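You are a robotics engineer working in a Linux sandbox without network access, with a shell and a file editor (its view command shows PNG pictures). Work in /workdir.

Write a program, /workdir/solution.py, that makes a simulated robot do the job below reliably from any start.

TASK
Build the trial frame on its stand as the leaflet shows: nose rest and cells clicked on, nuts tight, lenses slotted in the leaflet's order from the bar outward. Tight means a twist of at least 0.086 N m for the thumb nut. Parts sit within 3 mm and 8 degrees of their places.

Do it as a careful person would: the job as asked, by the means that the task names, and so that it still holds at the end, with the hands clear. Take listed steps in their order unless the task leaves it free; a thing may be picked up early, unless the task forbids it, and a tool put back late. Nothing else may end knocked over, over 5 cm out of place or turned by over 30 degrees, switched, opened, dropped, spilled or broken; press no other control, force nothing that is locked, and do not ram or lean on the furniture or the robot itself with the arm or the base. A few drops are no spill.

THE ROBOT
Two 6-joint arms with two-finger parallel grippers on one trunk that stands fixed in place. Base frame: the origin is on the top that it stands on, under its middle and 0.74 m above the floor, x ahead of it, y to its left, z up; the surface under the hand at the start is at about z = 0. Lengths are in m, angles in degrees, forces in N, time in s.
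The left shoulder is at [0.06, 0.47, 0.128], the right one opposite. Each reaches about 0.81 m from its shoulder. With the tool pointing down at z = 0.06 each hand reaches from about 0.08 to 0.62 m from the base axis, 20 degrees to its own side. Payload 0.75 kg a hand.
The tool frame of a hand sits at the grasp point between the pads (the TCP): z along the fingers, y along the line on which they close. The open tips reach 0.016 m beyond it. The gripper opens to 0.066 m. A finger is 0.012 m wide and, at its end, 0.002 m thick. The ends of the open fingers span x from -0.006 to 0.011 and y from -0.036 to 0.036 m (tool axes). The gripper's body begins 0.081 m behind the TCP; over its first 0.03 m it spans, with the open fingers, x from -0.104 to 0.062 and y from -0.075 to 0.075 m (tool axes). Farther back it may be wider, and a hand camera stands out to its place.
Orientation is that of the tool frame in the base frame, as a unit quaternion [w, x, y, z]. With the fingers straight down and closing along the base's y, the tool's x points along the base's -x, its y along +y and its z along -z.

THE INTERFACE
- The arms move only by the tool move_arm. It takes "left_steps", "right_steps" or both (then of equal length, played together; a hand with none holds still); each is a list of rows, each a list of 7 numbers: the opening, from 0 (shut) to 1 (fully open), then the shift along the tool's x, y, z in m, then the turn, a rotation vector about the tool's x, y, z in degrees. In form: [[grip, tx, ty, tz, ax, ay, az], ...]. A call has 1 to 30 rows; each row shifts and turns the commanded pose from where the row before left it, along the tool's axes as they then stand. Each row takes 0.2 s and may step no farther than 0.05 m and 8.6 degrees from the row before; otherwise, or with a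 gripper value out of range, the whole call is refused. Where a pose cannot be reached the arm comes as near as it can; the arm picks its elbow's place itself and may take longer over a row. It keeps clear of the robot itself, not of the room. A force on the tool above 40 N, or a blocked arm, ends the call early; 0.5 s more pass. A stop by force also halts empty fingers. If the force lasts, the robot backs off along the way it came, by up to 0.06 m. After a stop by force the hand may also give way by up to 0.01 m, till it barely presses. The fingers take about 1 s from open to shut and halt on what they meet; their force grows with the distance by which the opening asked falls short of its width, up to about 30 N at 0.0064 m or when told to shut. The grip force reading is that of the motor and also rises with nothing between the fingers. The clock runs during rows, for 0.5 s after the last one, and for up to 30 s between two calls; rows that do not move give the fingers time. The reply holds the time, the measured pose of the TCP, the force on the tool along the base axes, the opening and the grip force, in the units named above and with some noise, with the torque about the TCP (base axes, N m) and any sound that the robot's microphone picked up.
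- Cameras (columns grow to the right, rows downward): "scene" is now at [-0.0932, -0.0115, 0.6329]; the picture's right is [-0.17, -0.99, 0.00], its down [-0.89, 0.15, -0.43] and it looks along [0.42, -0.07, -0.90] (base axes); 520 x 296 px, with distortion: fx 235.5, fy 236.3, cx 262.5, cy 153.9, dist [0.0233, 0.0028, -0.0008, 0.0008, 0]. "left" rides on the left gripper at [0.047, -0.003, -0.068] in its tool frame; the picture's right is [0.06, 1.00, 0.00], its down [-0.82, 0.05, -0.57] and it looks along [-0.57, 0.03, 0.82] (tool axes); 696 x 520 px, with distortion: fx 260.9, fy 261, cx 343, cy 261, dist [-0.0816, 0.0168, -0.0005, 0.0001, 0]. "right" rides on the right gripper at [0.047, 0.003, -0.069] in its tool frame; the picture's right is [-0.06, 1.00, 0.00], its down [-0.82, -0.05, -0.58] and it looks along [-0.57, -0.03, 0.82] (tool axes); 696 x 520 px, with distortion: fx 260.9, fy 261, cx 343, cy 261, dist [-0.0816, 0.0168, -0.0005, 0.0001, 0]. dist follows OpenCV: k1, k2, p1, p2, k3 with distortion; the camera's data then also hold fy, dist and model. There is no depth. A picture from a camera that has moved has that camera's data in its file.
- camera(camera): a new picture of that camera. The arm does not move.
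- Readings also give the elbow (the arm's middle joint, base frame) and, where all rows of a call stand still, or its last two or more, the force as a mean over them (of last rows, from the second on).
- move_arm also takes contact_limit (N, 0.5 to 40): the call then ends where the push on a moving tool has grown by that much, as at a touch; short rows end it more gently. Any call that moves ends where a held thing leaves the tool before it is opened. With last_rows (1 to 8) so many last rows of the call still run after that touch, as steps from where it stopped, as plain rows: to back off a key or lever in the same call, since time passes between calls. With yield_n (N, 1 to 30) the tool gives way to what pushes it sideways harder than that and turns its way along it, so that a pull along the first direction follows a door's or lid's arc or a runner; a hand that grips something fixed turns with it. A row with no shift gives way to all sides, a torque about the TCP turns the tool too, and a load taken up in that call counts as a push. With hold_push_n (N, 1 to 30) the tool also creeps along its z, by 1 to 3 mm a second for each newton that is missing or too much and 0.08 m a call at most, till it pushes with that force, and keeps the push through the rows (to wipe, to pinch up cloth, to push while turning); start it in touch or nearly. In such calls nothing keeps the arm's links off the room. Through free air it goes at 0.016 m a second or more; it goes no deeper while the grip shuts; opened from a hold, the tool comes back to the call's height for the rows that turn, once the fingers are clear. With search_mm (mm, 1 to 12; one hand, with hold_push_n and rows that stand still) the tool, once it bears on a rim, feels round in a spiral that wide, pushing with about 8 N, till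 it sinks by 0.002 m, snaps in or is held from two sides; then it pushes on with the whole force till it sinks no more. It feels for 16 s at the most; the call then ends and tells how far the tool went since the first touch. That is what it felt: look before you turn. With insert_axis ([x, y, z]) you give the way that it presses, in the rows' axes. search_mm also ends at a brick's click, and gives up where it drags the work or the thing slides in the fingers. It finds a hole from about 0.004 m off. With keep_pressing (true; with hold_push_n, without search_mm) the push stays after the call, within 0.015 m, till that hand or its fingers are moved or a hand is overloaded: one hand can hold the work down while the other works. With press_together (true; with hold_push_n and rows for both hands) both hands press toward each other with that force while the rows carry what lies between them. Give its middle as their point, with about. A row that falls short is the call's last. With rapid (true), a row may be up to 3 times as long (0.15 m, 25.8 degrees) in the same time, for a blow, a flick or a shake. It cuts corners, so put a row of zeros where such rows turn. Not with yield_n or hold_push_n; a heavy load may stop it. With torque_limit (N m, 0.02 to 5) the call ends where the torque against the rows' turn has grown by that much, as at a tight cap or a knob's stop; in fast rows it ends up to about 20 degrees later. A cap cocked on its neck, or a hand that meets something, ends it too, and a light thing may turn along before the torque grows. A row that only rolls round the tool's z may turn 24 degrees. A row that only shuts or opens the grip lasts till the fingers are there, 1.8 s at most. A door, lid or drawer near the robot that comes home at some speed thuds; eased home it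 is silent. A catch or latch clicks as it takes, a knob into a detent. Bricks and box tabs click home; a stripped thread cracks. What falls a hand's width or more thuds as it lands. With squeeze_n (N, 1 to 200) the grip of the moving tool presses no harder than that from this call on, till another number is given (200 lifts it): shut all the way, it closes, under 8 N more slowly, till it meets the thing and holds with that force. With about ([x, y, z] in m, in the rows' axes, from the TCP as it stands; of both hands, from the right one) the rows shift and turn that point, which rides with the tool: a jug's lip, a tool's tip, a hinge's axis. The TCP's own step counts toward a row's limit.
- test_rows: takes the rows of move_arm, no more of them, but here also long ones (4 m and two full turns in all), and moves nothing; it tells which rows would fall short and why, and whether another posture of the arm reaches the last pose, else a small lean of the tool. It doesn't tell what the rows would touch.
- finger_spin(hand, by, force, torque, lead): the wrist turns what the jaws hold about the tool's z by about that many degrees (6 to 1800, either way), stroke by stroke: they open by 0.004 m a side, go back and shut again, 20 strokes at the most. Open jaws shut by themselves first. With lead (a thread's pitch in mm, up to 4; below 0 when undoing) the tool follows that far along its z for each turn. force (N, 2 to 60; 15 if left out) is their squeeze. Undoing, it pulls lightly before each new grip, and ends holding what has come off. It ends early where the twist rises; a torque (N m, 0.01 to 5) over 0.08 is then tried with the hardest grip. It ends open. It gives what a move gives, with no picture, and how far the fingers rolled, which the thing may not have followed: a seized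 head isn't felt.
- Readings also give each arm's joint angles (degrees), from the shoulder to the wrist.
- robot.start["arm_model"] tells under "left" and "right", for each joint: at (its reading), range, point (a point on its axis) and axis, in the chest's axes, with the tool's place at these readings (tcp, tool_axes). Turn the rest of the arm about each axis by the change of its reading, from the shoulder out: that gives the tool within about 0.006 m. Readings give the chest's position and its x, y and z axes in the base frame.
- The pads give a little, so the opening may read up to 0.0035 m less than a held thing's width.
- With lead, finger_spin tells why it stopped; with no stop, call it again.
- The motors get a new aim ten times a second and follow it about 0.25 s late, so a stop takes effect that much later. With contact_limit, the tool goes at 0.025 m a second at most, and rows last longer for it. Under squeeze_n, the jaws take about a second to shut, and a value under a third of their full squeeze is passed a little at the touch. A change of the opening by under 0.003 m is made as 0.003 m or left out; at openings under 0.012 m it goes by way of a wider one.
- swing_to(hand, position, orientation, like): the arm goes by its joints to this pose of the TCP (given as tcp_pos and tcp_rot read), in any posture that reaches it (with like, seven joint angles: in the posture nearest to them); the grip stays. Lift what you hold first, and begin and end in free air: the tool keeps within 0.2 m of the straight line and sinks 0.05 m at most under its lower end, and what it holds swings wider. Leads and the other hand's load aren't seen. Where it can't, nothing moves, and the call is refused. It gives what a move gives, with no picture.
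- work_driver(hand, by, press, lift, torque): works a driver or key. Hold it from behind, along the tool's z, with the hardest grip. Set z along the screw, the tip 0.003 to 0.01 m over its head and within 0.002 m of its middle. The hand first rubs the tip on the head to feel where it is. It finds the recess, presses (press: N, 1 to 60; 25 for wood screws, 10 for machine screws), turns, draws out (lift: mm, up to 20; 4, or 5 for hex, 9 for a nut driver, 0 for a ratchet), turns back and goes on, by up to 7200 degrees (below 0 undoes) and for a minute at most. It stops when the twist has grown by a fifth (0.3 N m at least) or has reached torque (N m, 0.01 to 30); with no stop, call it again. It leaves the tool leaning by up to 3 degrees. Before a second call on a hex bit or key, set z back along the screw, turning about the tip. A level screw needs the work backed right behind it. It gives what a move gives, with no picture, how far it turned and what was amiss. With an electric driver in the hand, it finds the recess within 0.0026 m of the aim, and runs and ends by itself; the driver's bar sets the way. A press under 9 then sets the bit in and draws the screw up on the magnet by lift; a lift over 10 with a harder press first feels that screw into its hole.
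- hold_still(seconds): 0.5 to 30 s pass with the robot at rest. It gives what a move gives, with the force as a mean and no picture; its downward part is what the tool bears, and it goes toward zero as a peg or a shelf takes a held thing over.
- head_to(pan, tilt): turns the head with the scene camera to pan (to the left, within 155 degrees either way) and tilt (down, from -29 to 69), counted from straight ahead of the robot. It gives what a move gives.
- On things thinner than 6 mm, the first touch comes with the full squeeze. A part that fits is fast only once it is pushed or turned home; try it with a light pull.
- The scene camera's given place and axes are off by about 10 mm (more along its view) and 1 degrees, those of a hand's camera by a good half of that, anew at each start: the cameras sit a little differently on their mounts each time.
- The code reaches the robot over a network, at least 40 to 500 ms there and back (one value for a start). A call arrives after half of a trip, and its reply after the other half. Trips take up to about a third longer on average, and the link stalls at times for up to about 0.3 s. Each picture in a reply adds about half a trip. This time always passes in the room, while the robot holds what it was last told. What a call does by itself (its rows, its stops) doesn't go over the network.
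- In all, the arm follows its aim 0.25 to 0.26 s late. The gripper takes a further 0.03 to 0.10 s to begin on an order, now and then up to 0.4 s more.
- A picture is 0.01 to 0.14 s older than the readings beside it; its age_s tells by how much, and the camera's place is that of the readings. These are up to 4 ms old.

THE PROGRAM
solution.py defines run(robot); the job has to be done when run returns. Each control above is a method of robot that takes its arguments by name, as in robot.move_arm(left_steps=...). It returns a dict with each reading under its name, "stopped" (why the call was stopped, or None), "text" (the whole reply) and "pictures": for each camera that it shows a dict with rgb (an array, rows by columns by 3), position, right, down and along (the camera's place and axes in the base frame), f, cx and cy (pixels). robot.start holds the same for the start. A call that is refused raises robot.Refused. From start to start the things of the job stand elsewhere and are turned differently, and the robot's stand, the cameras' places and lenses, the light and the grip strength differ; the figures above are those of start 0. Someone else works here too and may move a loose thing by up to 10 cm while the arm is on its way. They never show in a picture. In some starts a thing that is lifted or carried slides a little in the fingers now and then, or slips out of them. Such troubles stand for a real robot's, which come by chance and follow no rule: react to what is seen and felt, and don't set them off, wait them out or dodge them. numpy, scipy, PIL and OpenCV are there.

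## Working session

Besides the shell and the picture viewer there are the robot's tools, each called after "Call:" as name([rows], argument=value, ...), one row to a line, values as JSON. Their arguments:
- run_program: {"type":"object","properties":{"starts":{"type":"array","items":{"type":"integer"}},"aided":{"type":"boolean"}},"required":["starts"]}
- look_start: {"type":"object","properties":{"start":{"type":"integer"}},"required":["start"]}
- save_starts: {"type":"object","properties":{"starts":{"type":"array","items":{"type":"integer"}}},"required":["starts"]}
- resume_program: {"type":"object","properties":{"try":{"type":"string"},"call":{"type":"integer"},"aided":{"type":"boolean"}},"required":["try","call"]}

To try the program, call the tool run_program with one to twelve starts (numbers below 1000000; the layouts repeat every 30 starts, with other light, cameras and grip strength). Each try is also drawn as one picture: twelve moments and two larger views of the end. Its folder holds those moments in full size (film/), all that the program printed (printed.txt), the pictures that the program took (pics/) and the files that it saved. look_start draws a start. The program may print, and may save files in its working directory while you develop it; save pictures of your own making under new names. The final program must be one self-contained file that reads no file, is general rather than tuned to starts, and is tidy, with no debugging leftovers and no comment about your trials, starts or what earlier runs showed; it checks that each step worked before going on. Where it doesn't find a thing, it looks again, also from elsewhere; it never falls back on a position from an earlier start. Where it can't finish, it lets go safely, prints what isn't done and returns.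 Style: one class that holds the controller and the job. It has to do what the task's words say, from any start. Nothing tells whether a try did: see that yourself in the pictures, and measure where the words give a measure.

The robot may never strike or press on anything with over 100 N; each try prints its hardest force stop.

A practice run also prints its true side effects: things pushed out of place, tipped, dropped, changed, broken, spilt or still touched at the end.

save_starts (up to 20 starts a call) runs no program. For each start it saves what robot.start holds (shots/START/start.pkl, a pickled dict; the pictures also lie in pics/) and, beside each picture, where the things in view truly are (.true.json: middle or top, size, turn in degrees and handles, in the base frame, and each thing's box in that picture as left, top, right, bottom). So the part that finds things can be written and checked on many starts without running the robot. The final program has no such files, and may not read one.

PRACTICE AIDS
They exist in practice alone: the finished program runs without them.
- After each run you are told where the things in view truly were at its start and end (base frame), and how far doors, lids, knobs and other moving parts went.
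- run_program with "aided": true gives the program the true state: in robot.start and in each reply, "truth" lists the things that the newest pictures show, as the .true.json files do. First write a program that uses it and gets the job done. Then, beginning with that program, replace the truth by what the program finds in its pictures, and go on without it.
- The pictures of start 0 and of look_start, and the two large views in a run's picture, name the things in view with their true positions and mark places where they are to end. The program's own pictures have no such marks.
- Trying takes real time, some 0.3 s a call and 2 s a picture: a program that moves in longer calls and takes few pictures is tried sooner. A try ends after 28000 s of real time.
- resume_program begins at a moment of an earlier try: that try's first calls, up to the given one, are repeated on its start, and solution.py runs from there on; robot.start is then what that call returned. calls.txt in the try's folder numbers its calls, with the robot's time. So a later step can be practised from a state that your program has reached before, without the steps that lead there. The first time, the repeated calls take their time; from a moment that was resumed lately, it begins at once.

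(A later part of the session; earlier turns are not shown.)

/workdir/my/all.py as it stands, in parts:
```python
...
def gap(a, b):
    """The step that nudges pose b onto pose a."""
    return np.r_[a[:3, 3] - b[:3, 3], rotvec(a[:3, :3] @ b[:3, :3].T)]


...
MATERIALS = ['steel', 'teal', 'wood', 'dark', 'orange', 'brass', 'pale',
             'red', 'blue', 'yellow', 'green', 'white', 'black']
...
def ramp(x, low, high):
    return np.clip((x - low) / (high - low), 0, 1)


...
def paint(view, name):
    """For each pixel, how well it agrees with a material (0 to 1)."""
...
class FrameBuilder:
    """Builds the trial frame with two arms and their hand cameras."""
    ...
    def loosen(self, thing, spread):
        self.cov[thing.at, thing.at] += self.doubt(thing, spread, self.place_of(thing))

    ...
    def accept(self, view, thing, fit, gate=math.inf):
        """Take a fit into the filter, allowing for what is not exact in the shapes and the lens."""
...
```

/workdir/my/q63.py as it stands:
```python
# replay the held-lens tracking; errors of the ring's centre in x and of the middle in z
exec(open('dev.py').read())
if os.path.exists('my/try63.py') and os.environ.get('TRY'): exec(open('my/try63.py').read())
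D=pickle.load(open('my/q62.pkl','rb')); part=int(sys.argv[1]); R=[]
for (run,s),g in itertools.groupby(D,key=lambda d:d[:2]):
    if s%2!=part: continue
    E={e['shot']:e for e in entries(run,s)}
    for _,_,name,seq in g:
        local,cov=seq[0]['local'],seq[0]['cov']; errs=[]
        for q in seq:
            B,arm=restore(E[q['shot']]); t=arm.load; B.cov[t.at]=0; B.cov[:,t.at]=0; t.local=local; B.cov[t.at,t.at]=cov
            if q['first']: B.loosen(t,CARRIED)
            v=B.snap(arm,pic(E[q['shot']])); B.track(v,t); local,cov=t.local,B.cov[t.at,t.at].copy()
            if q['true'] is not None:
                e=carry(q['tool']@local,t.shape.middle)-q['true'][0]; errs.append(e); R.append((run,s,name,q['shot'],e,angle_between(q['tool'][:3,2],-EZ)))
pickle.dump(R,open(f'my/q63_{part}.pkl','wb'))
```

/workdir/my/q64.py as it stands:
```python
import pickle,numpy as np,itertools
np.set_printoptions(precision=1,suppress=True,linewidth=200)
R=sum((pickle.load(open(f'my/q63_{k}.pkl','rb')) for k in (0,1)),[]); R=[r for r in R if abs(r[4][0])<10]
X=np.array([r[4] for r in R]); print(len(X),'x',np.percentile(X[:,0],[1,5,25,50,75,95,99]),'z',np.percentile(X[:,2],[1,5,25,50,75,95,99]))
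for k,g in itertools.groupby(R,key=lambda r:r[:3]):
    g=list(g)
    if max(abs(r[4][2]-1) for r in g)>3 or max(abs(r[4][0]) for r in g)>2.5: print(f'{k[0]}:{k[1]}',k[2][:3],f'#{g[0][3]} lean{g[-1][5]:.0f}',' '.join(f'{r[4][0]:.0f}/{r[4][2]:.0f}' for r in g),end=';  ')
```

```bash
cd /workdir && cat src/b_models.py; sed -n 1,167p src/e_things.py
```

```text
# ---------------------------------------------------------------------------
# The things of the job. In each, x runs along the bar, z is up and the front
# is toward -y, as they stand in the finished frame.
# ---------------------------------------------------------------------------

PLATE_TOP = 8


def moved(solids, by):
    return [s + np.array(by, float) for s in solids]


def wall(span, foot, top, heights, axis=0):
    """A wall drawn out along an axis that narrows from its foot to its top."""
    low, knee, high = heights
    return prism([(foot[0], low), (foot[1], low), (foot[1], knee), (top[1], high),
                  (top[0], high), (foot[0], knee)], span, axis)


def stand_solids():
    side = wall((60.3, 78.3), (5.5, 8.4), (6.6, 8.4), (64, 70, 72))
    front = [box((60.3, 81.6), (-8.4, 8.4), (8, 64)), *mirrored([side], 1),
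             wall((-8.4, 8.4), (78.7, 81.6), (79.7, 81.6), (64, 70, 72), 1)]
    rear = [box((-7.8, 7.8), (-4.9, 4.9), (8, 76.3)),
            *mirrored([wall((-4.9, 4.9), (5.2, 7.8), (6.1, 7.8), (76.3, 80.5, 82.3), 1)])]
    return {'teal': [plate(91.7, 79.7, 9.8, 8)]
            + mirrored(moved(front, (0, -30, 0)) + moved(rear, (70, 50, 0)))}


def parts_board_solids():
    posts = [box((48.2, 61.8), (y - 4.7, y + 4.7), (8, 70)) for y in (12, 78)]
    posts.append(box((60.2, 71.8), (-76.7, -67.3), (8, 54.3)))
    posts += [prism(circle(1.7, (2, y), 8), (8, 12)) for y in (-75, -35)]
    rest = [box((-7.9, 7.9), (75.1, 84.9), (8, 42)), *mirrored([box((5.6, 7.9), (75.1, 84.9), (42, 48))]),
            prism(circle(5.9), (8, 43)), prism(circle(1.7, count=8), (43, 46.5))]
    return {'wood': [plate(99.8, 99.8, 7.7, 8)],
            'steel': posts + moved(rest, (-42, -65, 0)) + moved(rest, (-80, -65, 0))}


def lens_board_solids():
    holder = mirrored([box((-21.5, 21.5), (2.7, 4.9), (8, 24.2))], 1)
    holder += mirrored([box((20.3, 21.5), (-2.7, 2.7), (8, 24.2))])
    rest = [box((-4.8, 4.8), (-8.4, 8.4), (8, 20)), *mirrored([box((-4.8, 4.8), (6, 8.4), (20, 24))], 1)]
    holders = [s for x in (-62, 0, 62) for y in (-8, -68) for s in moved(holder, (x, y, 0))]
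    return {'wood': [plate(99.8, 99.8, 7.7, 8)], 'steel': holders + mirrored(moved(rest, (55, 62, 0)))}


def bar_solids():
    stud = np.vstack([prism(circle(1.9, (70, 0), 16), (0, 8.8)), prism(circle(0.6, (70, 0), 16), (11,))])
    ribs = [box((x - 0.4, x + 0.4), (-4.8, 4.8), (0, 2.2)) for x in (7.9, 21.8, 42)]
    return {'dark': [box((-77.8, 77.8), (-4.9, 4.9), (-11.8, 0))], 'steel': mirrored([stud] + ribs)}


def clip_solids(half):
    return [box((-half, half), (-8.35, 8.35), (0, 4)), *mirrored([box((-half, half), (5.5, 8.35), (-11, 0))], 1)]


def cell_solids():
    jaw = [box((19.9, 22.9), (-31.3, -9), (-45, -33.1))]
    floor = [box((-8.2, 8.2), (-31.3, -9), (-58, -55.2))]
    for y in (-8.9, -15.9, -22.9, -29.9):
        jaw.append(wall((15.5, 19.9), (y - 1.4, y + 1.4), (y - 0.2, y + 0.2), (-45, -33.5, -31.2)))
        floor.append(wall((-6.6, 6.6), (y - 1.4, y + 1.4), (y - 0.2, y + 0.2), (-55.2, -53, -50.5)))
    hoop = ring(17, 23.3, (-9, -5.7), 1, (0, -35.7)) + [box((-7.8, 7.8), (-9, -5.7), (-14.5, -9))]
    return {'steel': clip_solids(7.8) + hoop + mirrored(jaw) + floor}


def nose_rest_solids():
    pad = carry(pose((5.85, 0, -33.3), (0, -30, 0)), box((-1.3, 1.3), (6.3, 19.6), (-7.6, 7.6)))
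    return {'orange': clip_solids(5.9) + [prism(circle(5.15), (4, 11.8))],
            'steel': [box((-2.9, 2.9), (6, 9.3), (-27, -8.6))], 'pale': mirrored([pad])}


def side_arm_solids():
    hook = carry(pose((0, 115.3, -9), (-46.5, 0, 0)), box((-2.85, 2.85), (-23, 23), (-3.8, 3.8)))
    return {'steel': ring(2.8, 6.5, (0, 3), count=16) + [box((-2.4, 2.4), (5, 23.5), (0, 3))],
            'dark': [box((-4.4, 4.4), (22.6, 99), (0.2, 9.6)), hook]}


def nut_solids():
    return {'brass': ring(2.35, 7.8, (3, 12)) + ring(2.35, 5.5, (0, 3))}


def lens_solids(colour):
    return {colour: ring(13.6, 18.85, (-1.35, 1.35), 1, count=32) + [box((-6.7, 6.7), (-1.35, 1.35), (17, 40.6))]}


def finger_solids():
    """The finger on the +y side of a shut hand, in the tool's frame."""
    def piece(*outline):
        return np.array([(x, y, z) for x, z in outline for y in (
            0.111 * (16 - z) - 0.33, np.interp(z, (-42, -35.5, 16), (25.5, 21.7, 1.7)))])

    bulge = [(19.43 + 7.75 * math.cos(a * RAD), -49.63 + 7.75 * math.sin(a * RAD))
             for a in (45, 25, 5, -15, -35, -55, -72)]
    front, back = [(8.23, 16), (11.93, -1), (19.42, -35.5)], [(-1.47, 16), (-7.97, -1), (-21.1, -35.5)]
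    hole = [(2.07, -1), (8.58, -35.5), (9.89, -42.4), (18.86, -51.9), (20.2, -52.6), (17.63, -54.7),
            (-18.45, -54.7), (-11.1, -35.5)]
    neck, heel, toe = (18.9, -38), (-19.5, -58.1), (18.85, -58.1)
    return [piece(*front[:2], *back[:2]), piece(*front[1:], *hole[:2]), piece(front[2], neck, *hole[1:3]),
            piece(neck, *bulge[:4], *hole[2:4]), piece(*bulge[3:], toe, *hole[3:5]), piece(toe, *hole[4:6]),
            piece(toe, heel, *hole[5:7]), piece(*back[1:], hole[0], hole[7]),
            piece(back[2], (-26.1, -48.6), (-26.9, -52), (-26.7, -54.6), heel, *hole[6:]),
            box((-19.5, 18.85), (7.9, 25.5), (-70.15, -58.1))]


# ---------------------------------------------------------------------------
# The job, as the leaflet shows it.
# ---------------------------------------------------------------------------

SHAPES = {'stand': make_shape(stand_solids()), 'parts board': make_shape(parts_board_solids()),
          'lens board': make_shape(lens_board_solids()), 'bar': make_shape(bar_solids()),
          'nose rest': make_shape(nose_rest_solids()), 'cell': make_shape(cell_solids()),
          'side arm': make_shape(side_arm_solids()), 'nut': make_shape(nut_solids())}
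# Material and half size of the three flat things that the parts stand on.
PLATES = {'stand': ('teal', (91.7, 79.7)), 'parts board': ('wood', (99.8, 99.8)),
          'lens board': ('wood', (99.8, 99.8))}
# Lenses from the bar outward, for the cells on the left and on the right as seen from the front.
LENS_ORDER = {-1: ('red', 'yellow', 'green'), 1: ('black', 'blue', 'white')}
SLOTS = -12.4, -19.4, -26.4
SHAPES.update({colour + ' lens': make_shape(lens_solids(colour)) for side in LENS_ORDER.values() for colour in side})
# Where the parts are kept: the board and the poses on it.
HOMES = {'bar': ('lens board', [pose((0, 62, 32))]), 'nose rest': ('parts board', [pose((66, -72, 54.3))]),
         'cell': ('parts board', [pose((55, 12, 70)), pose((55, 78, 70))]),
         'side arm': ('parts board', [pose((-42, -65, 43)), pose((-80, -65, 43))]),
         'nut': ('parts board', [pose((2, -75, PLATE_TOP)), pose((2, -35, PLATE_TOP))])}
HOMES['lens'] = 'lens board', [pose((x, y, 27.3)) for x in (-62, 0, 62) for y in (-8, -68)]
# The directions of each kind of part that can point up when it lies loose.
RESTS = {'bar': [EZ, EY], 'nut': [EZ, -EZ, EY], 'lens': [EY, (0.95, 0, -0.31), (-0.95, 0, -0.31)],
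         'nose rest': [(0, -0.94, -0.35), (0, 0.9, 0.44), (-0.99, 0, -0.11), (0.99, 0, -0.11)],
         'cell': [EY, (0, 0.85, -0.53), (0, -0.96, 0.28), EZ, (0.91, 0.05, -0.4), (-0.91, 0.05, -0.4)],
         'side arm': [(0, 0.21, 0.98), EX, -EX, -EZ]}
# Those of them in which it is safe to lay the part down for a new grip.
STEADY = {'bar': RESTS['bar'], 'nut': RESTS['nut'], 'lens': [], 'nose rest': RESTS['nose rest'],
          'cell': RESTS['cell'][:3], 'side arm': RESTS['side arm'][:3]}
# Where each kind of part may be pinched: the middle between the fingers, the closing axis, the width and a cost.
PINCHES = {
    'bar': [((x, 0, -4), EY, 9.8, abs(x) / 2) for x in (0, -15, 15, -30, 30, -52, 52)]
           + [((x, 0, -5.9), EZ, 11.8, 15) for x in (-32, 32)],
    'nose rest': [((x, 0, -1.5), EY, 16.7, abs(x)) for x in (0, -2.5, 2.5)]
                 + [((0, y, 1), EX, 11.8, 5 + abs(y)) for y in (0, -3, 3)] + [((0, 0, 9.5), EX, 10.3, 15)]
                 + [((x, 13, -34), EY, 13.3, 8) for x in (-6, 6)]
                 + [((0, 7.65, -19), EY, 3.3, 12), ((0, 7.65, -19), EX, 5.8, 12), ((0, 13, -38.5), EX, 21.5, 20)],
    'cell': [((0, 0, -1.5), EY, 16.7, 0), ((0, 0, -1), EX, 15.6, 10), ((0, -20, -56), EX, 16.4, 25)]
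            + [((0, y, -37), EX, 46.4, 0) for y in (-9, -22)]
            + [((x, -18.5, -39), EY, 25.6, 10) for x in (-20, 20)]
            + [(rot((0, a, 0)) @ (0, -5.5, -19.7) - 35.7 * EZ, rot((0, a, 0)) @ EZ, 7.2, 30)
               for a in (-138, -42, 42, 138)],
    'side arm': [((0, y, 5.5), EX, 8.8, abs(y - 55) / 3) for y in (35, 55, 90)]
                + [((0, y, 4.9), EZ, 9.4, abs(y - 60) / 3) for y in (35, 60, 88)],
    'nut': [((0, 0, 8.5), EX, 15.6, 0), ((0, 0, 8.5), EY, 15.6, 2), ((0, 0, 5), EX, 15.6, 5), ((0, 0, 6), EZ, 12, 20)],
    'lens': [((0, 0, 38), EY, 2.7, 0), ((0, 0, 26), EY, 2.7, 10), ((0, 0, -13), EY, 2.7, 20)]
            + [((x, 0, 0), EY, 2.7, 25) for x in (-16, 16)] + [((0, y, 0), EX, 37.7, 10) for y in (-3, 3)]}
# The point of the tool that goes to a pinch's middle, and the middle of the shut fingers' end.
BITE, TIP = np.array([3.2, 0, 12]), np.array([3.4, 0, 16])


def seat_of(entry, keys, tops, play, behind=0, drop=0, catch=4.5, left=0, stray=3.3, heed=(1, 1, 1)):
    """How a kind of part goes in.

    entry: the height at which it meets its seat; keys: its points that have to be in line by then;
    tops: where it can be pressed; play: how it may lie once it is in; behind: how far behind the seat
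    it comes down at first; drop: the most that it may be dropped; catch: how high it may stay when
    lowered; left: how high it stays till it is fastened; stray: how far aside it can be set right
    on the spot; heed: how much its turn about each axis counts.
    """
    return SimpleNamespace(entry=entry, keys=np.array(keys, float), tops=np.array(tops, float), play=play,
                           behind=behind, drop=drop, catch=catch, left=left, stray=stray, heed=heed)


SEATS = {
    'bar': seat_of(10, [(-70, 0, -12), (70, 0, -12)], [(-55, 0, 0), (55, 0, 0)], (0.6, 0.4, 0.3, 1, 0.2, 0.3),
                   catch=3.5, stray=7, heed=(0.4, 1, 1)),
    'nose rest': seat_of(11, [(-6, 0, -11), (6, 0, -11)], [(0, 0, 11.8)], (1, 0.4, 0.4, 1, 1, 1), 6, left=1),
    'cell': seat_of(11, [(-8, 0, -11), (8, 0, -11)], [(0, 0, 4)], (1, 0.4, 0.4, 1, 1, 1), -7, left=1),
    'side arm': seat_of(11, [(0, 0, 0), (0, 80, 0)], [(0, 28, 9.6)], (0.6, 0.6, 0.3, 0.4, 1, 0.6)),
    'nut': seat_of(10, [(0, 0, 0)], [(0, 0, 12)], (0.4, 0.4, 1.5, 2, 2, 0.1), left=4.2, heed=(1, 1, 0)),
    'lens': seat_of(15.5, [(-17, 0, 0), (17, 0, 0)], [(0, 0, 40.6)], (0.8, 0.6, 0.4, 1.5, 3, 1.5), -7,
                    drop=10, catch=1.6, heed=(1, 0, 1))}
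# How a side arm may miss its seat: with its eye on top of the stud, or swung out of its fork.
ASTRAY = {'side arm': [pose(11 * EZ, -8 * EX)] + [turn_z(angle) for angle in range(-40, 41, 10) if angle]}
CLIPS = 'nose rest', 'cell'
FASTENED = *CLIPS, 'nut'
MOST_STEPS = 30
# Where a part is aimed beside its seat, after it has not gone in so many times.
DITHER = [(0, 0), (0, 0), (1.3, 0), (-1.3, 0), (0, 0.9), (0, -0.9)]
# How a hand may be turned over the frame (heading, slant, cost): any way, or closing across the bar or along it.
ANY_WAY = [(heading, 0, 0) for heading in range(0, 360, 20)]
ACROSS = [(heading, 0, 30 * abs(math.sin(heading * RAD))) for heading in range(0, 360, 15)]
ALONG = [(heading, slant, 0) for heading in (-90, 90) for slant in (0, 8, 16, 24)]
# Where a nut that stays on top of its stud is tried next.
PROBES = [(0, 2.2), (0, -2.2), (1.8, 0), (-1.8, 0), (0, 0)]
# A nut's width, its way down for each degree, and the degrees that it turns freely before it nears the side arm.
NUT_WIDTH, NUT_LEAD, NUT_RUN = 15.6, 0.7 / 360, 2110
# The twist that makes a nut tight, and what the wrist's own friction adds to its reading.
TIGHT, WRIST_FRICTION = 0.086, 0.024
# The leaflet is a card that leans back from its lower edge; all else on the bench is lower than the ceiling.
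LEAFLET_LEAN, LEAFLET_HALF, LEAFLET_HEIGHT = 27, 214, 300
LEAFLET_DRAWINGS = [(153, 38), (25, 42), (-128, 42)] + [(y, z) for y in (153, 52, -50, -151) for z in (124, 212)]
CEILING = 118
# Where the hands pass a part, how far from it the taking hand starts, and the least cost of changing the hold.
MEETING, STAND_OFF, PASSING = (230, 0, 180), 90, 70
# The merit from which a part counts as seen, in the open and among the others on the frame.
PLAIN, FAINT = 0.3, 0.2
# How far a part is looked for around its pose, and how it may shift in the fingers on the way.
LEEWAY = {'loose': (6, 6, 1.5, 4, 4, 10), 'held': (4, 1, 4, 3, 15, 3), 'placed': (2, 2, 3, 3, 3, 3),
          'slotted': (4, 0.2, 1, 0.4, 15, 0.3), 'edge on': (0.7, 0.3, 3, 1, 2, 1)}
LYING = {'loose': (1.5, 1.5, 0.7, 2, 2, 3), 'slotted': (1, 0.2, 0.4, 0.4, 3, 0.2)}
CARRIED, UNSURE = (0.4, 0.1, 0.8, 0.3, 1.5, 0.3), (3, 3, 2, 7, 7, 8)
# Some parts turn less than that: these shares of the leeway count for their turns.
STAUNCH = {('nut', 'held'): (0.1, 0.1, 0.1), ('nut', 'loose'): (0.15, 0.15, 1), ('nut', 'unseen'): (0.15, 0.15, 1),
           ('side arm', 'held'): (0.3, 0.15, 0.3), ('lens', 'held'): (0.6, 1, 0.4)}


def leaflet_pose(view):
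    """The pose of the leaflet's lower edge, found by its dark drawings on light paper; None if not in view."""
    around = [(-15, 0), (15, 0), (0, -6), (-45, 6), (45, 6), (0, -28)]
    spots = carry(turn_y(LEAFLET_LEAN), [(0, y + dy, z + dz) for y, z in LEAFLET_DRAWINGS for dy, dz in around])
    feet = level_grid(np.arange(340, 640, 5.0), np.arange(-220, 320, 5.0), 0).reshape(-1, 1, 3)
    light, found = np.log(cv2.GaussianBlur(view.grey, (0, 0), 1.5) + 10), []
    for yaw in range(-30, 31, 2):
        pixels = pixels_of(view, feet + spots @ rot((0, 0, yaw)).T)
        level, clear = (sample(image, pixels).reshape(len(feet), -1, 6) for image in (light, view.clear))
        contrast = np.minimum(level[..., 3:].min(2) - level[..., :3].max(2), level[..., 3:].min(2) - level.max(2) + 0.4)
        score = np.mean(ramp(contrast, 0, 0.35) * clear.min(2), 1)
        found.append((score.max(), yaw, score.argmax()))
    score, yaw, k = max(found)
    return turn_z(yaw, feet[k, 0]) if score > 0.35 else None


@functools.cache
def grasps_of(model, kind):
    """The ways to hold a kind of part: poses of the tool in its frame, at every slant about each closing axis."""
    grasps = []
    for (middle, axis, width, cost), slant, flip in itertools.product(PINCHES[kind], range(0, 360, 15), (1, -1)):
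        y, z = flip * axis, rot(slant * axis) @ (EX if axis[1] else EY)
        tool = pose(middle, np.c_[np.cross(y, z), y, z]) @ pose(-BITE)
        if hand_clearance(carry(inv(tool), SHAPES[model].cloud), width + 1.4, width + 8) > 0.2:
            # The eye of a side arm is better held toward the camera than behind the fingers.
            blind = kind == 'side arm' and inv(tool)[0, 3] < -15
            grasps.append(Node(tool=tool, width=width, cost=cost + 40 * blind))
    return grasps


def turns_of(kind):
    """The turns that leave a kind of part as it was."""
    return [turn_z(angle) for angle in range(0, 180 if kind == 'nut' else 1, 30)]


@functools.cache
def hands_apart(giver, taker):
    """The least room between a hand that holds a part and one that comes along its own axis to take it."""
    if giver.tool[:3, 2] @ taker.tool[:3, 2] > 0.55:
        return 0.0
    least = 8.0
    for back in (0, 10, 25, 50):
        relative = inv(giver.tool) @ taker.tool @ pose((0, 0, -back))
        least = min(least, hand_clearance(carry(relative, hand_cloud(taker.width + 12)), giver.width, giver.width + 8, 8))
        if least > 0:
            least = min(least, hand_clearance(carry(inv(relative), hand_cloud(giver.width)), taker.width, taker.width + 12, 8))
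        if least <= 0:
            break
    return least


@functools.cache
def rests_for(model, kind, grasp):
    """The resting poses in which a part can be laid on the bench, or taken from it, with a grasp."""
    rests = [resting_pose(SHAPES[model], unit(up)) for up in STEADY[kind]]
    return {k: rest for k, rest in enumerate(rests) if (rest @ grasp.tool)[2, 2] < -0.6
            and abs((rest @ grasp.tool)[2, 1]) < 0.2 and carry(rest @ grasp.tool, hand_hull(grasp.width + 12))[:, 2].min() > 0.6}
```

```bash
cd /workdir && cat my/q61.py; cat my/q62.py; sed -n 95,240p src/a_geom.py
```

```text
# zoomed strips of the held lens; marks: far top corner of the tab, near tab root, ring tangent for slides 0 (cyan) and 6 (magenta)
exec(open('dev.py').read())
ims=[]
for a in sys.argv[1:]:
    run,s,*shots=map(int,a.split(':')); E={e['shot']:e for e in entries(run,s)}
    for sh in shots:
        e=E[sh]; B,arm=restore(e); t=arm.load; P=pic(e); v=B.snap(arm,P); Z=4
        if not t: continue
        rgb=np.uint8(255*(P['rgb']/255.)**0.6)
        im=draw(rgb,v,[],Z,flip=False)
        c=pixels_of(v,carry(B.place_of(arm),[(3.2,0,16)]))[0].astype(int)
        for slide,col,dx in (0,(255,255,0),-9),(6,(255,0,255),9):
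            place=B.place_of(arm)@pose((0,0,slide))@t.local; eye=(inv(place)@v.pose)[:3,3]; sx=np.sign(eye[0])
            d=np.hypot(eye[0],eye[2]); a0=math.atan2(eye[2],eye[0]); a1=a0-sx*math.acos(18.85/d)
            pts=[(-6.7*sx,0,40.6),(6.7*sx,0,40.6),(6.7*sx,0,17.6),(18.85*math.cos(a1),0,18.85*math.sin(a1))]
            for p in pixels_of(v,carry(place,pts)): cv2.line(im,tuple(((p+(dx-3,0)+.5)*Z).astype(int)),tuple(((p+(dx+3,0)+.5)*Z).astype(int)),col,1)
        im=np.ascontiguousarray(im[(c[1]-75)*Z:(c[1]+50)*Z,(c[0]-16)*Z:(c[0]+16)*Z][::-1,::-1]); cv2.putText(im,f'{s}#{sh}',(3,14),0,0.45,(0,255,255),1); ims.append(im)
tile(ims,width=1600)
# collect the held-lens looks into one small file
exec(open('dev.py').read())
TN={'red lens':'minus sphere lens','black lens':'plus sphere lens','yellow lens':'minus cylinder lens','blue lens':'plus cylinder lens','green lens':'filter lens','white lens':'prism lens'}
out=[]
for run in (30,35):
  for f in sorted(glob.glob(f'runs/{run:03d}_start*')):
    s=int(f.split('start')[1]); E=entries(run,s); seq=None
    for p in E:
        B,arm=restore(p); t=arm.load
        if not t or t.kind!='lens' or not('insert' in p['where'] or 'pick' in p['where'] or 'hand_over' in p['where']): seq=None; continue
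        if abs(t.width-2.7)>.1: seq=None; continue
        if seq is None or 'insert' not in p['where']: seq=[]; out.append((run,s,t.name,seq))
        T={x['name']:x for x in p['truth']}; st=T.get('trial frame stand'); l=T.get(TN[t.name]); P=pic(p); true=None
        v=B.snap(arm,P)
        if st and l and 'insert' in p['where']:
            B.track_plates(v); S=turn_z(st['yaw'],np.array(st['centre'])*(1000,1000,0)); true=carry(inv(S),np.array(l['centre'])*1000),l['tilt']
        seq.append(dict(shot=p['shot'],first='see_seat' in p['where'],true=true,tool=inv(B.place_of(B.stand))@B.place_of(arm),local=t.local,cov=B.cov[t.at,t.at]))
pickle.dump([o for o in out if len(o[3])>1],open('my/q62.pkl','wb')); print(len(out))

def yaw_of(a):
    return math.degrees(math.atan2(a[1, 0], a[0, 0]))


def angle_between(a, b):
    return math.degrees(math.acos(np.clip(unit(a) @ unit(b), -1, 1)))


def wrap(angle):
    return (angle + 180) % 360 - 180


# ---------------------------------------------------------------------------
# Shapes: unions of convex solids, with sample points along their edges.
# ---------------------------------------------------------------------------

def box(x, y, z):
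    return np.array(list(itertools.product(x, y, z)), float)


def prism(outline, span, axis=2):
    """Convex outline drawn out along an axis; the outline keeps the other axes' order."""
    return np.vstack([np.insert(np.asarray(outline, float), axis, s, axis=1) for s in span])


def circle(radius, centre=(0, 0), count=24):
    a = np.arange(count) * 2 * math.pi / count
    return np.c_[np.cos(a), np.sin(a)] * radius + centre


def ring(inner, outer, span, axis=2, centre=(0, 0), count=24):
    """A ring made of wedges; they meet in the middles of its outer faces."""
    corners = circle(outer, centre, count)
    a, b = ((c + np.roll(c, 1, 0)) / 2 for c in (circle(inner, centre, count), corners))
    return [prism([a[i - 1], a[i], b[i], corners[i - 1], b[i - 1]], span, axis) for i in range(count)]


def plate(half_x, half_y, radius, height):
    corners = box((radius - half_x, half_x - radius), (radius - half_y, half_y - radius), (0,))
    return prism(np.vstack([circle(radius, c[:2], 16) for c in corners]), (0, height))


def mirrored(solids, axis=0):
    flip = np.ones(3)
    flip[axis] = -1
    return list(solids) + [s * flip for s in solids]


def make_shape(parts):
    """A rigid thing made of convex solids, given as {material: [corner points, ...]}."""
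    solids = [s for group in parts.values() for s in group]
    hulls = [ConvexHull(s) for s in solids]
    faces = [np.unique(h.equations.round(6) + 0.0, axis=0) for h in hulls]
    planes = np.zeros((len(faces), max(map(len, faces)), 4))
    planes[:, :, 3] = -1e6
    for k, f in enumerate(faces):
        planes[k, :len(f)] = f
    corners = np.vstack(solids)
    middle = (corners.min(0) + corners.max(0)) / 2
    shape = SimpleNamespace(
        solids=solids, planes=planes, middle=middle, radius=np.linalg.norm(corners - middle, axis=1).max(),
        low=np.array([s.min(0) for s in solids]), high=np.array([s.max(0) for s in solids]),
        hull=corners[ConvexHull(corners).vertices])
    sample_edges(shape, hulls, [m for m, group in parts.items() for _ in group])
    shape.cloud = shape.point[np.unique((shape.point / 1.5).round(), axis=0, return_index=True)[1]]
    return shape


def sample_edges(shape, hulls, materials, spacing=0.8):
    """Give a shape points along its open edges, each with its tangent and its two faces' normals."""
    rows = []
    for hull, material in zip(hulls, materials):
        for f, (corners, others) in enumerate(zip(hull.simplices, hull.neighbors)):
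            for k, g in enumerate(others):
                n1, n2 = hull.equations[f, :3], hull.equations[g, :3]
                if g < f or n1 @ n2 > 0.9999:
                    continue
                a, b = hull.points[np.delete(corners, k)]
                length = np.linalg.norm(b - a)
                count = max(1, round(length / spacing))
                same = np.r_[(b - a) / length, n1, n2, length / count, MATERIALS.index(material)]
                rows.append(np.c_[a + np.outer(np.arange(count) + 0.5, b - a) / count, np.tile(same, (count, 1))])
    point, tangent, n1, n2, rest = np.hsplit(np.vstack(rows), (3, 6, 9, 12))
    cosine = np.sum(n1 * n2, 1, keepdims=True)
    # Directions that lead away from the edge along each of its two faces.
    t1, t2 = unit(n1 * cosine - n2), unit(n2 * cosine - n1)
    open1 = depth_in(shape, point + 0.03 * n1 + 0.15 * t1) <= 0
    open2 = depth_in(shape, point + 0.03 * n2 + 0.15 * t2) <= 0
    crease = (depth_in(shape, point + 0.1 * (n1 + n2)) > 0) & (open1 ^ open2)
    keep = (open1 & open2) | crease
    n1 = np.where((crease & open2)[:, None], n2, n1)
    n2 = np.where(crease[:, None], n1, n2)
    shape.point, shape.tangent, shape.n1, shape.n2 = point[keep], tangent[keep], n1[keep], n2[keep]
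    shape.inward, shape.smooth = unit(t1 + t2)[keep], (~crease & (cosine[:, 0] > 0.9))[keep]
    shape.length, shape.material = rest[keep, 0], rest[keep, 1].astype(int)
    shape.rank = np.arange(keep.sum()) * 0.6180339887 % 1


def depth_in(shape, points, reach=0.0):
    """How far each point is inside a shape (negative outside, down to -reach)."""
    out = np.full(len(points), -reach - 1e-6)
    near = np.flatnonzero(np.all((points > shape.low.min(0) - reach) & (points < shape.high.max(0) + reach), 1))
    p = points[near, None]
    i, k = np.nonzero(np.all((p > shape.low - reach) & (p < shape.high + reach), 2))
    planes = shape.planes[k]
    inside = -(np.einsum('nfk,nk->nf', planes[:, :, :3], points[near[i]]) + planes[:, :, 3]).max(1)
    np.maximum.at(out, near[i], inside)
    return out


def hidden_by(shape, eye, points):
    """Which of the points a shape hides from the eye."""
    hidden = np.zeros(len(points), bool)
    far = np.linalg.norm(points - eye, axis=1)
    ray = (points - eye) / far[:, None]
    centre = (shape.low + shape.high) / 2 - eye
    radius = np.linalg.norm(shape.high - shape.low, axis=1) / 2
    along = ray @ centre.T
    i, k = np.nonzero((np.sum(centre ** 2, 1) - along ** 2 < radius ** 2) & (along - radius < far[:, None]))
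    slope = np.einsum('nfk,nk->nf', shape.planes[k, :, :3], ray[i])
    slope[np.abs(slope) < 1e-9] = 1e-9
    cross = -(shape.planes @ np.r_[eye, 1] + 0.05)[k] / slope
    enter = np.where(slope < 0, cross, 0).max(1)
    leave = np.where(slope > 0, cross, np.inf).min(1)
    hidden[i[(enter < leave) & (enter < far[i] - 0.3)]] = True
    return hidden


def lengthwise(shape):
    """The axis along which a shape is longest."""
    return np.eye(3)[np.ptp(shape.hull, axis=0).argmax()]


def resting_pose(shape, up):
    """The pose of a shape that lies on the level z = 0 with one of its directions up, over the origin."""
    axis = np.cross(up, EZ)
    turn = rot((unit(axis) if axis.any() else EX) * angle_between(up, EZ))
    lowest = ((shape.hull - shape.middle) @ turn.T)[:, 2].min()
    return pose((0, 0, -lowest), turn) @ pose(-shape.middle)


MATERIALS = ['steel', 'teal', 'wood', 'dark', 'orange', 'brass', 'pale',
             'red', 'blue', 'yellow', 'green', 'white', 'black']
```

```bash
cd /workdir && cat dev.py; time (python my/q63.py 0 & python my/q63.py 1; wait); python my/q64.py
```

```text
import glob,pickle,time,sys
exec(compile(''.join(open(f).read() for f in sorted(glob.glob('/workdir/src/[a-z]_*.py'))),'/workdir/my/all.py','exec'))
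open('/workdir/my/all.py','w').write(''.join(open(f).read() for f in sorted(glob.glob('/workdir/src/[a-z]_*.py'))))
from lib import sheet,load
np.set_printoptions(precision=2,suppress=True,linewidth=190)
def tile(ims,out='my/a.png',width=1800):
    rows=[[]]
    for im in ims:
        if rows[-1] and sum(i.shape[1]+4 for i in rows[-1])+im.shape[1]>width: rows.append([])
        rows[-1].append(im)
    R=[]
    for r in rows:
        h=max(i.shape[0] for i in r); x=np.hstack([cv2.copyMakeBorder(i,0,h-i.shape[0]+4,0,4,0) for i in r]); R.append(x)
    w=max(r.shape[1] for r in R); cv2.imwrite(out,np.vstack([cv2.copyMakeBorder(r,0,0,0,w-r.shape[1],0) for r in R]))
MOUNT={'left':pose((47.05,-2.82,-68.7),(-28.083,-26.428,83.64)),'right':pose((47.05,2.82,-68.7),(-26.85,-28.553,90.216))}
def start_truth(s):
    import json; T={}
    for f in glob.glob(f'/workdir/shots/{s}/pics/*.true.json'):
        for t in json.load(open(f))['things']: T[t['name'],tuple(t['centre'])]=t
    return list(T.values())
class Fake:
    class Refused(Exception): pass
    def __init__(s,start): s.start=start
def fake(s): return Fake(pickle.load(open(f'/workdir/shots/{s}/start.pkl','rb')))
def draw(rgb,view,items,scale=2,crop=None,flip=True,text=''):
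    "items: (shape, place in room[, others]) or fit lines"
    im=cv2.resize(np.uint8(rgb)[:,:,::-1],None,fx=scale,fy=scale,interpolation=cv2.INTER_CUBIC); P=[]
    for it in items:
        o=outline(view,it[0],inv(view.pose)@it[1],it[2] if len(it)>2 else (),2.5); P.append(o.pixel)
        if not len(o.pixel): continue
        off,w=find_edges(view,o,3); g=borne_out(off,w,np.zeros(len(off)),1.0)
        for p,gg in zip(o.pixel,g): cv2.circle(im,tuple(np.round(((p+0.5)*scale-0.5)*4).astype(int)),3,(0,255,0) if gg>0.3 else (0,0,255),-1,cv2.LINE_AA,2)
    if crop is not None and len(np.vstack(P)):
        P=np.vstack(P if crop>0 else P[-1:]); lo=np.maximum(0,(P.min(0)-abs(crop))*scale).astype(int); hi=((P.max(0)+abs(crop))*scale).astype(int); im=im[lo[1]:hi[1],lo[0]:hi[0]]
    im=np.ascontiguousarray(im[::-1,::-1] if flip else im)
    if text: cv2.putText(im,text,(3,14),0,0.5,(255,0,255),1,cv2.LINE_AA)
    return im
STARTS=list(range(30))+[46,76,106,136,166,196,226,256]
class Sim:
    "kinematic stand-in for the robot: rows are followed exactly"
    class Refused(Exception): pass
    def __init__(s,n):
        s.start=fake(n).start; s.T={h:tool_reading(s.start,h) for h in SIDE}; s.op={h:66. for h in SIDE}; s.t=0; s.q={h:joints_for(h,s.T[h]) for h in SIDE}
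        s.m={h:inv(s.T[h])@camera_reading(s.start['pictures'][h]) for h in SIDE}
    def reply(s):
        r={'stopped':None,'time':s.t,'text':''}
        for h,T in s.T.items():
            q=s.q[h]; T=links(h,q)[-1]; x,y,z,w=Rotation.from_matrix(T[:3,:3]).as_quat()
            r.update({h+'_tcp_pos':T[:3,3]/1000,h+'_tcp_rot':[w,x,y,z],h+'_joint angles':np.insert(q,2,0),h+'_opening':s.op[h]/1000,h+'_ft_force':[0,0,0],h+'_torque':[0,0,0],h+'_grip_force':0})
        return r
    def play(s,h):
        a=joints_for(h,s.T[h]); s.q[h]=np.clip(s.q[h],a-drag(a,1),a-drag(a,-1))
    def swing_to(s,hand,position,orientation,like):
        s.T[hand]=tool_reading({hand+'_tcp_pos':position,hand+'_tcp_rot':orientation},hand); s.play(hand); return s.reply()
    def move_arm(s,**kw):
        for h in SIDE:
            for r in kw.get(h+'_steps',[]): s.T[h]=s.T[h]@pose(np.array(r[1:4])*1000,r[4:]); s.op[h]=66*r[0]; s.t+=0.2; s.play(h)
        return s.reply()
    def camera(s,camera):
        C=tool_reading(s.reply(),camera)@s.m[camera]; p=dict(s.start['pictures'][camera]); p.update(position=C[:3,3]/1000,right=C[:3,0],down=C[:3,1],along=C[:3,2]); return {'pictures':{camera:p}}
import io,os,json
class _U(pickle.Unpickler):
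    def persistent_load(s,k): return SHAPES.get(k)
    def find_class(s,m,n): return Node if n in('Node','SimpleNamespace') else super().find_class(m,n)
def folder(run,start): return f'/workdir/runs/{run:03d}_start{start}'
def entries(run,start):
    f=open(folder(run,start)+'/log.pkl','rb'); E=[]
    files=sorted((p for p in glob.glob(folder(run,start)+'/pics/*.png') if not os.path.basename(p).startswith('000') and 'scene' not in p),key=lambda p:int(os.path.basename(p).split('_')[0]))
    while True:
        try: e=pickle.load(f)
        except Exception: return E
        e['file']=None if e['picture']['png'] is not None else files[e['shot']-1] if e['shot']<=len(files) else None; E.append(e)
def pic(e):
    p=dict(e['picture']); p['rgb']=cv2.imdecode(p['png'],1) if p['png'] is not None else cv2.imread(e['file'])[:,:,::-1]; return p
def restore(e):
    B=FrameBuilder.__new__(FrameBuilder); B.__dict__=_U(io.BytesIO(e['state'])).load(); B.cov=np.float64(B.cov); B.robot=None
    for a in B.arms: a.state='free'
    for t in B.things:
        t.__dict__.setdefault('fitted',t.state=='placed'); t.__dict__.setdefault('askew',t.kind=='lens')
    for k,t in enumerate(B.parts): t.__dict__.setdefault('nut',B.parts[k+2] if k in(4,5) else None)
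    return B,B.arms[e['arm']=='right']
512 x [-4.2 -1.6 -0.6 -0.   0.5  1.3  2.7] z [-1.3 -0.2  0.8  1.4  2.2  5.9  7.2]
30:62 gre #145 lean1 -1/5 -1/4 -1/4;  30:66 yel #144 lean0 -1/7 -2/7 -2/6 -2/7;  30:66 blu #152 lean0 0/5 1/5 1/5;  30:66 whi #167 lean1 -1/6 -1/6 -2/6 -2/6;  35:100 yel #139 lean0 1/2 1/7 1/6 2/6;  35:100 whi #171 lean2 1/2 0/5 -0/6 -0/5 -1/5 -1/6 -0/5;  35:118 bla #129 lean1 -1/6 -1/7 -2/7;  35:118 yel #136 lean46 5/7 4/7 3/8 4/7 0/1 1/1 0/1;  35:118 whi #181 lean16 1/5 -0/3 0/3 -0/4;  35:82 gre #156 lean1 1/6 0/6 0/5 1/5;  35:84 red #122 lean3 1/2 0/1 -0/-0 0/-2;  35:90 whi #166 lean3 -1/3 -2/3 -1/4;  30:61 bla #167 lean1 1/4 1/4 -0/4;  30:61 gre #188 lean1 1/5 2/3 2/2 1/2;  30:69 red #171 lean1 -0/5 -0/5 -0/4 0/4 0/5 -1/4 -1/4 0/4 -1/4 -1/4;  30:79 red #158 lean1 -0/7 -1/7 -1/6;  30:89 gre #138 lean1 -1/6 -1/5 -1/6;  35:103 blu #202 lean27 -4/1 -4/1 -4/2 -5/2;  35:103 whi #218 lean62 -1/1 -1/0 -1/1 -2/-0 -4/-1 -3/-1 -5/-1 -4/-2 -4/-0;  35:119 red #115 lean1 1/7 1/6 1/7;  35:77 bla #153 lean5 3/1 2/-0 3/-1;  35:77 yel #160 lean3 -1/1 -0/1 -0/1 -4/1 -3/-0 -3/-1 -2/-1;  35:81 whi #182 lean30 -1/4 -1/4 -1/4;  35:95 blu #138 lean1 -1/8 -1/7 -2/6;  35:95 gre #145 lean15 3/8 3/8 2/7 2/6 -0/1 0/-0 -1/-0 -0/-0;  
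real	0m26.457s
user	0m46.991s
sys	0m1.730s
```

```bash
cd /workdir && python my/q61.py 35:95:137,138,139,144,145,146 35:118:128,129,135,136,137 35:119:115
```

```text
Traceback (most recent call last):
  File "/workdir/my/q61.py", line 5, in <module>
    run,s,*shots=map(int,a.split(':')); E={e['shot']:e for e in entries(run,s)}
    ^^^^^^^^^^^^
ValueError: invalid literal for int() with base 10: '137,138,139,144,145,146'
```

View /workdir/my/a.png

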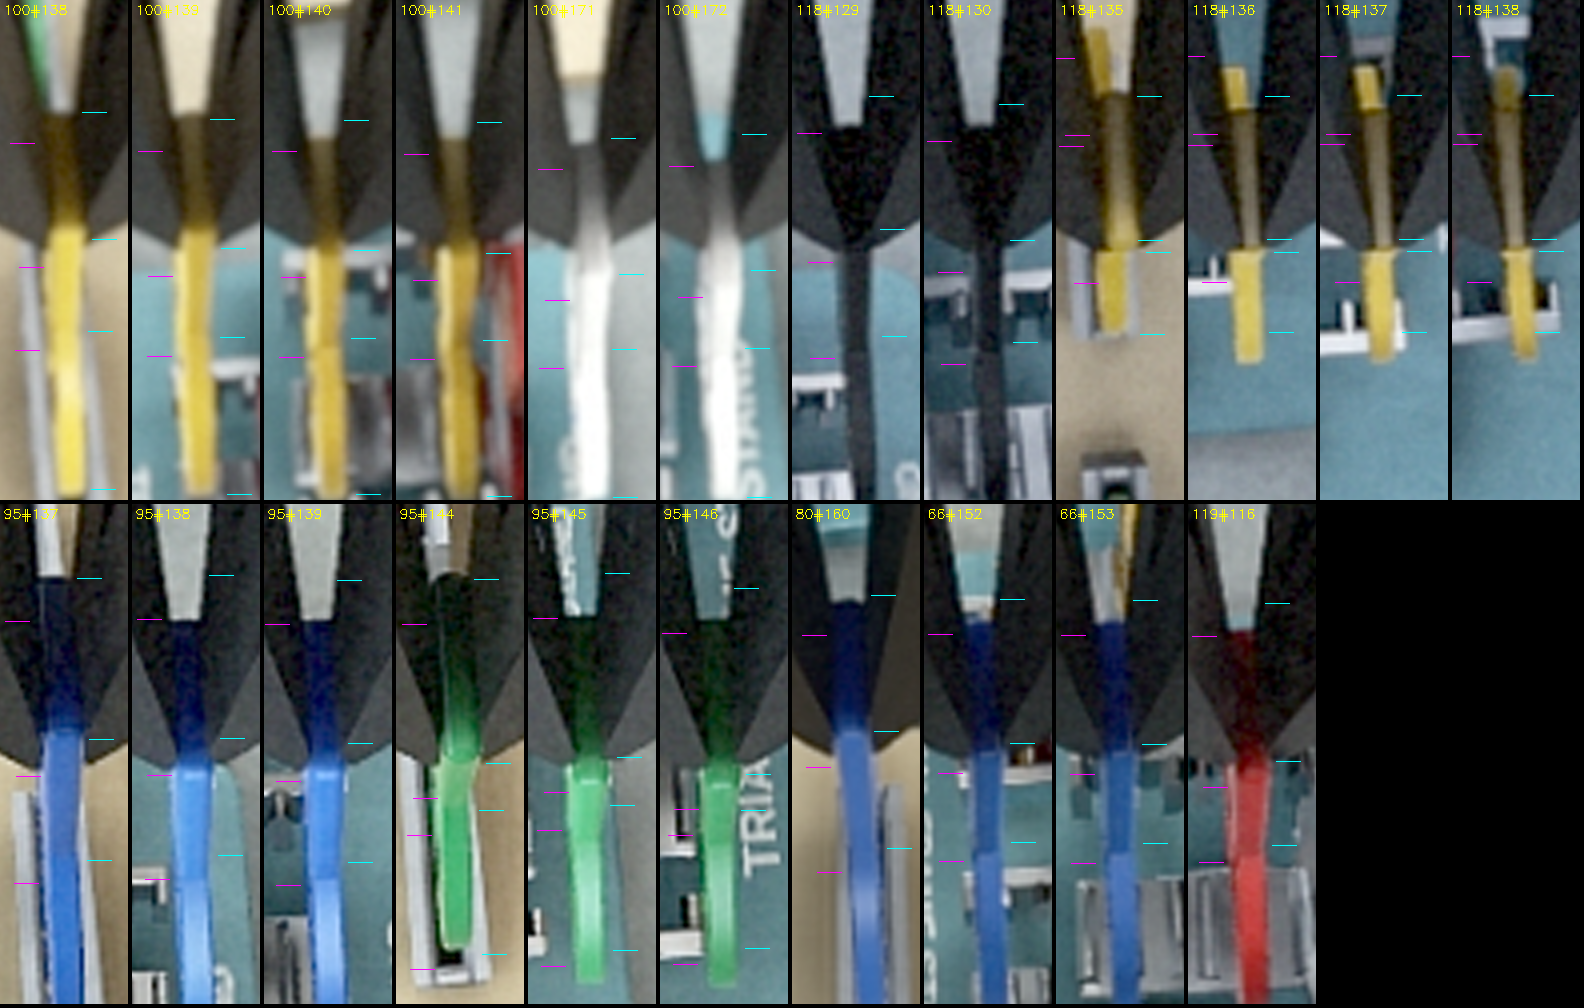

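```bash
cd /workdir && cat > my/try63.py <<'EOF'
import copy
SP=eval(os.environ.get('SP','(1.5,0.1,3.5,0.1,3,0.1)')); LEAST=float(os.environ.get('LEAST',0.4)); REP=int(os.environ.get('REP',4))
def ends_of(shape):
    ends, k = copy.copy(shape), np.repeat(np.flatnonzero(np.abs(shape.tangent[:, 1]) > 0.9), REP)
    for name in 'point', 'tangent', 'n1', 'n2', 'inward', 'smooth', 'length', 'material':
        setattr(ends, name, getattr(shape, name)[k])
    ends.rank = np.zeros(len(k))
    return ends
def follow_slide(self, view, lens):
    gap_view, shape = copy.copy(view), lens.shape
    colour = MATERIALS[shape.material[0]]
    gap_view.clear = np.ones_like(view.clear)
    gap_view.paints = {colour: np.maximum(paint(view, colour), ramp(view.grey,125,85) * (1 - view.clear))}
    lens.shape = ends_of(shape)
    near = self.fit(gap_view, lens, 20)
    fit = self.fit(gap_view, lens, 20, spread=SP)
    lens.shape = shape
    if os.environ.get('V'): print(lens.name, round(near.support,2), round(fit.support,2), fit.count, gap(fit.place, fit.prior) if fit.count else '')
    if fit.support > max(LEAST, near.support + 0.1):
        self.loosen(lens, SP)
        self.accept(view, lens, fit)
    elif near.support > LEAST:
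        self.accept(view, lens, near)
_track=FrameBuilder.track
def track(self, view, thing):
    if thing.kind == 'lens' and thing is view.arm.load: follow_slide(self, view, thing)
    return _track(self, view, thing)
FrameBuilder.track=track
EOF
(TRY=1 python my/q63.py 0 & TRY=1 python my/q63.py 1; wait); python my/q64.py
```

```text
512 x [-3.4 -1.4 -0.4  0.1  0.6  1.4  3. ] z [-3.6 -1.9 -0.6  0.3  1.2  3.7  6.1]
30:62 blu #137 lean15 -0/8 1/3 -1/1 -0/0;  30:66 whi #167 lean1 0/-2 1/-4 1/-4 1/-4;  30:86 red #125 lean1 0/0 1/-1 0/-1 1/-3;  30:86 bla #133 lean3 5/4 4/3 2/4 2/4;  30:88 bla #239 lean14 -1/2 -1/7 -1/6 -1/6;  35:100 red #124 lean2 0/1 1/-1 1/-3;  35:100 bla #131 lean4 -0/1 3/2 2/2 4/5;  35:100 yel #139 lean0 0/1 -0/-1 -1/-3 -0/-2;  35:100 whi #171 lean2 1/0 0/1 -3/2 -3/2 -3/2 0/0 1/0;  35:118 blu #157 lean1 1/0 -0/1 -3/2;  35:118 whi #181 lean16 0/4 -1/2 -3/2 -3/3;  35:80 bla #147 lean3 -5/6 -5/6 -5/4;  35:84 red #122 lean3 2/-2 1/-4 1/-4 1/0;  35:90 bla #137 lean3 -6/4 -6/4 -2/1;  35:90 blu #151 lean2 1/-1 -0/-2 -0/-1 -0/-2;  30:61 red #160 lean1 1/-1 1/-2 1/-3;  30:63 bla #164 lean15 0/1 1/2 1/1 2/5;  30:69 red #171 lean1 -1/4 -0/2 -0/1 1/-2 0/2 0/0 -0/0 1/-1 0/-1 -0/-1;  30:79 red #158 lean1 -0/6 -0/-0 -0/-1;  30:89 bla #116 lean1 1/0 -3/2 -2/0;  30:89 whi #145 lean3 0/4 0/3 1/9;  35:103 bla #172 lean17 3/3 3/3 2/-0 1/-2;  35:103 whi #218 lean62 -1/1 -1/-0 -1/1 -1/0 -3/-0 -2/0 -3/0 1/4 2/5;  35:119 red #115 lean1 -0/-1 -1/-2 -1/-3;  35:119 bla #122 lean2 4/2 3/1 2/-1 2/-0;  35:77 bla #153 lean5 -1/-1 -2/-3 -2/-3;  35:77 yel #160 lean3 -1/-1 -1/-2 -2/-3 -1/-1 -1/-2 -1/-2 -0/-2;  35:95 gre #145 lean15 -0/1 -0/1 -0/1 -1/-5 -0/2 -0/1 -1/1 -0/1;  35:97 red #118 lean2 1/1 0/1 -1/4 -2/6;  35:97 blu #141 lean2 1/-1 0/-2 1/-2 0/-2;  
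```

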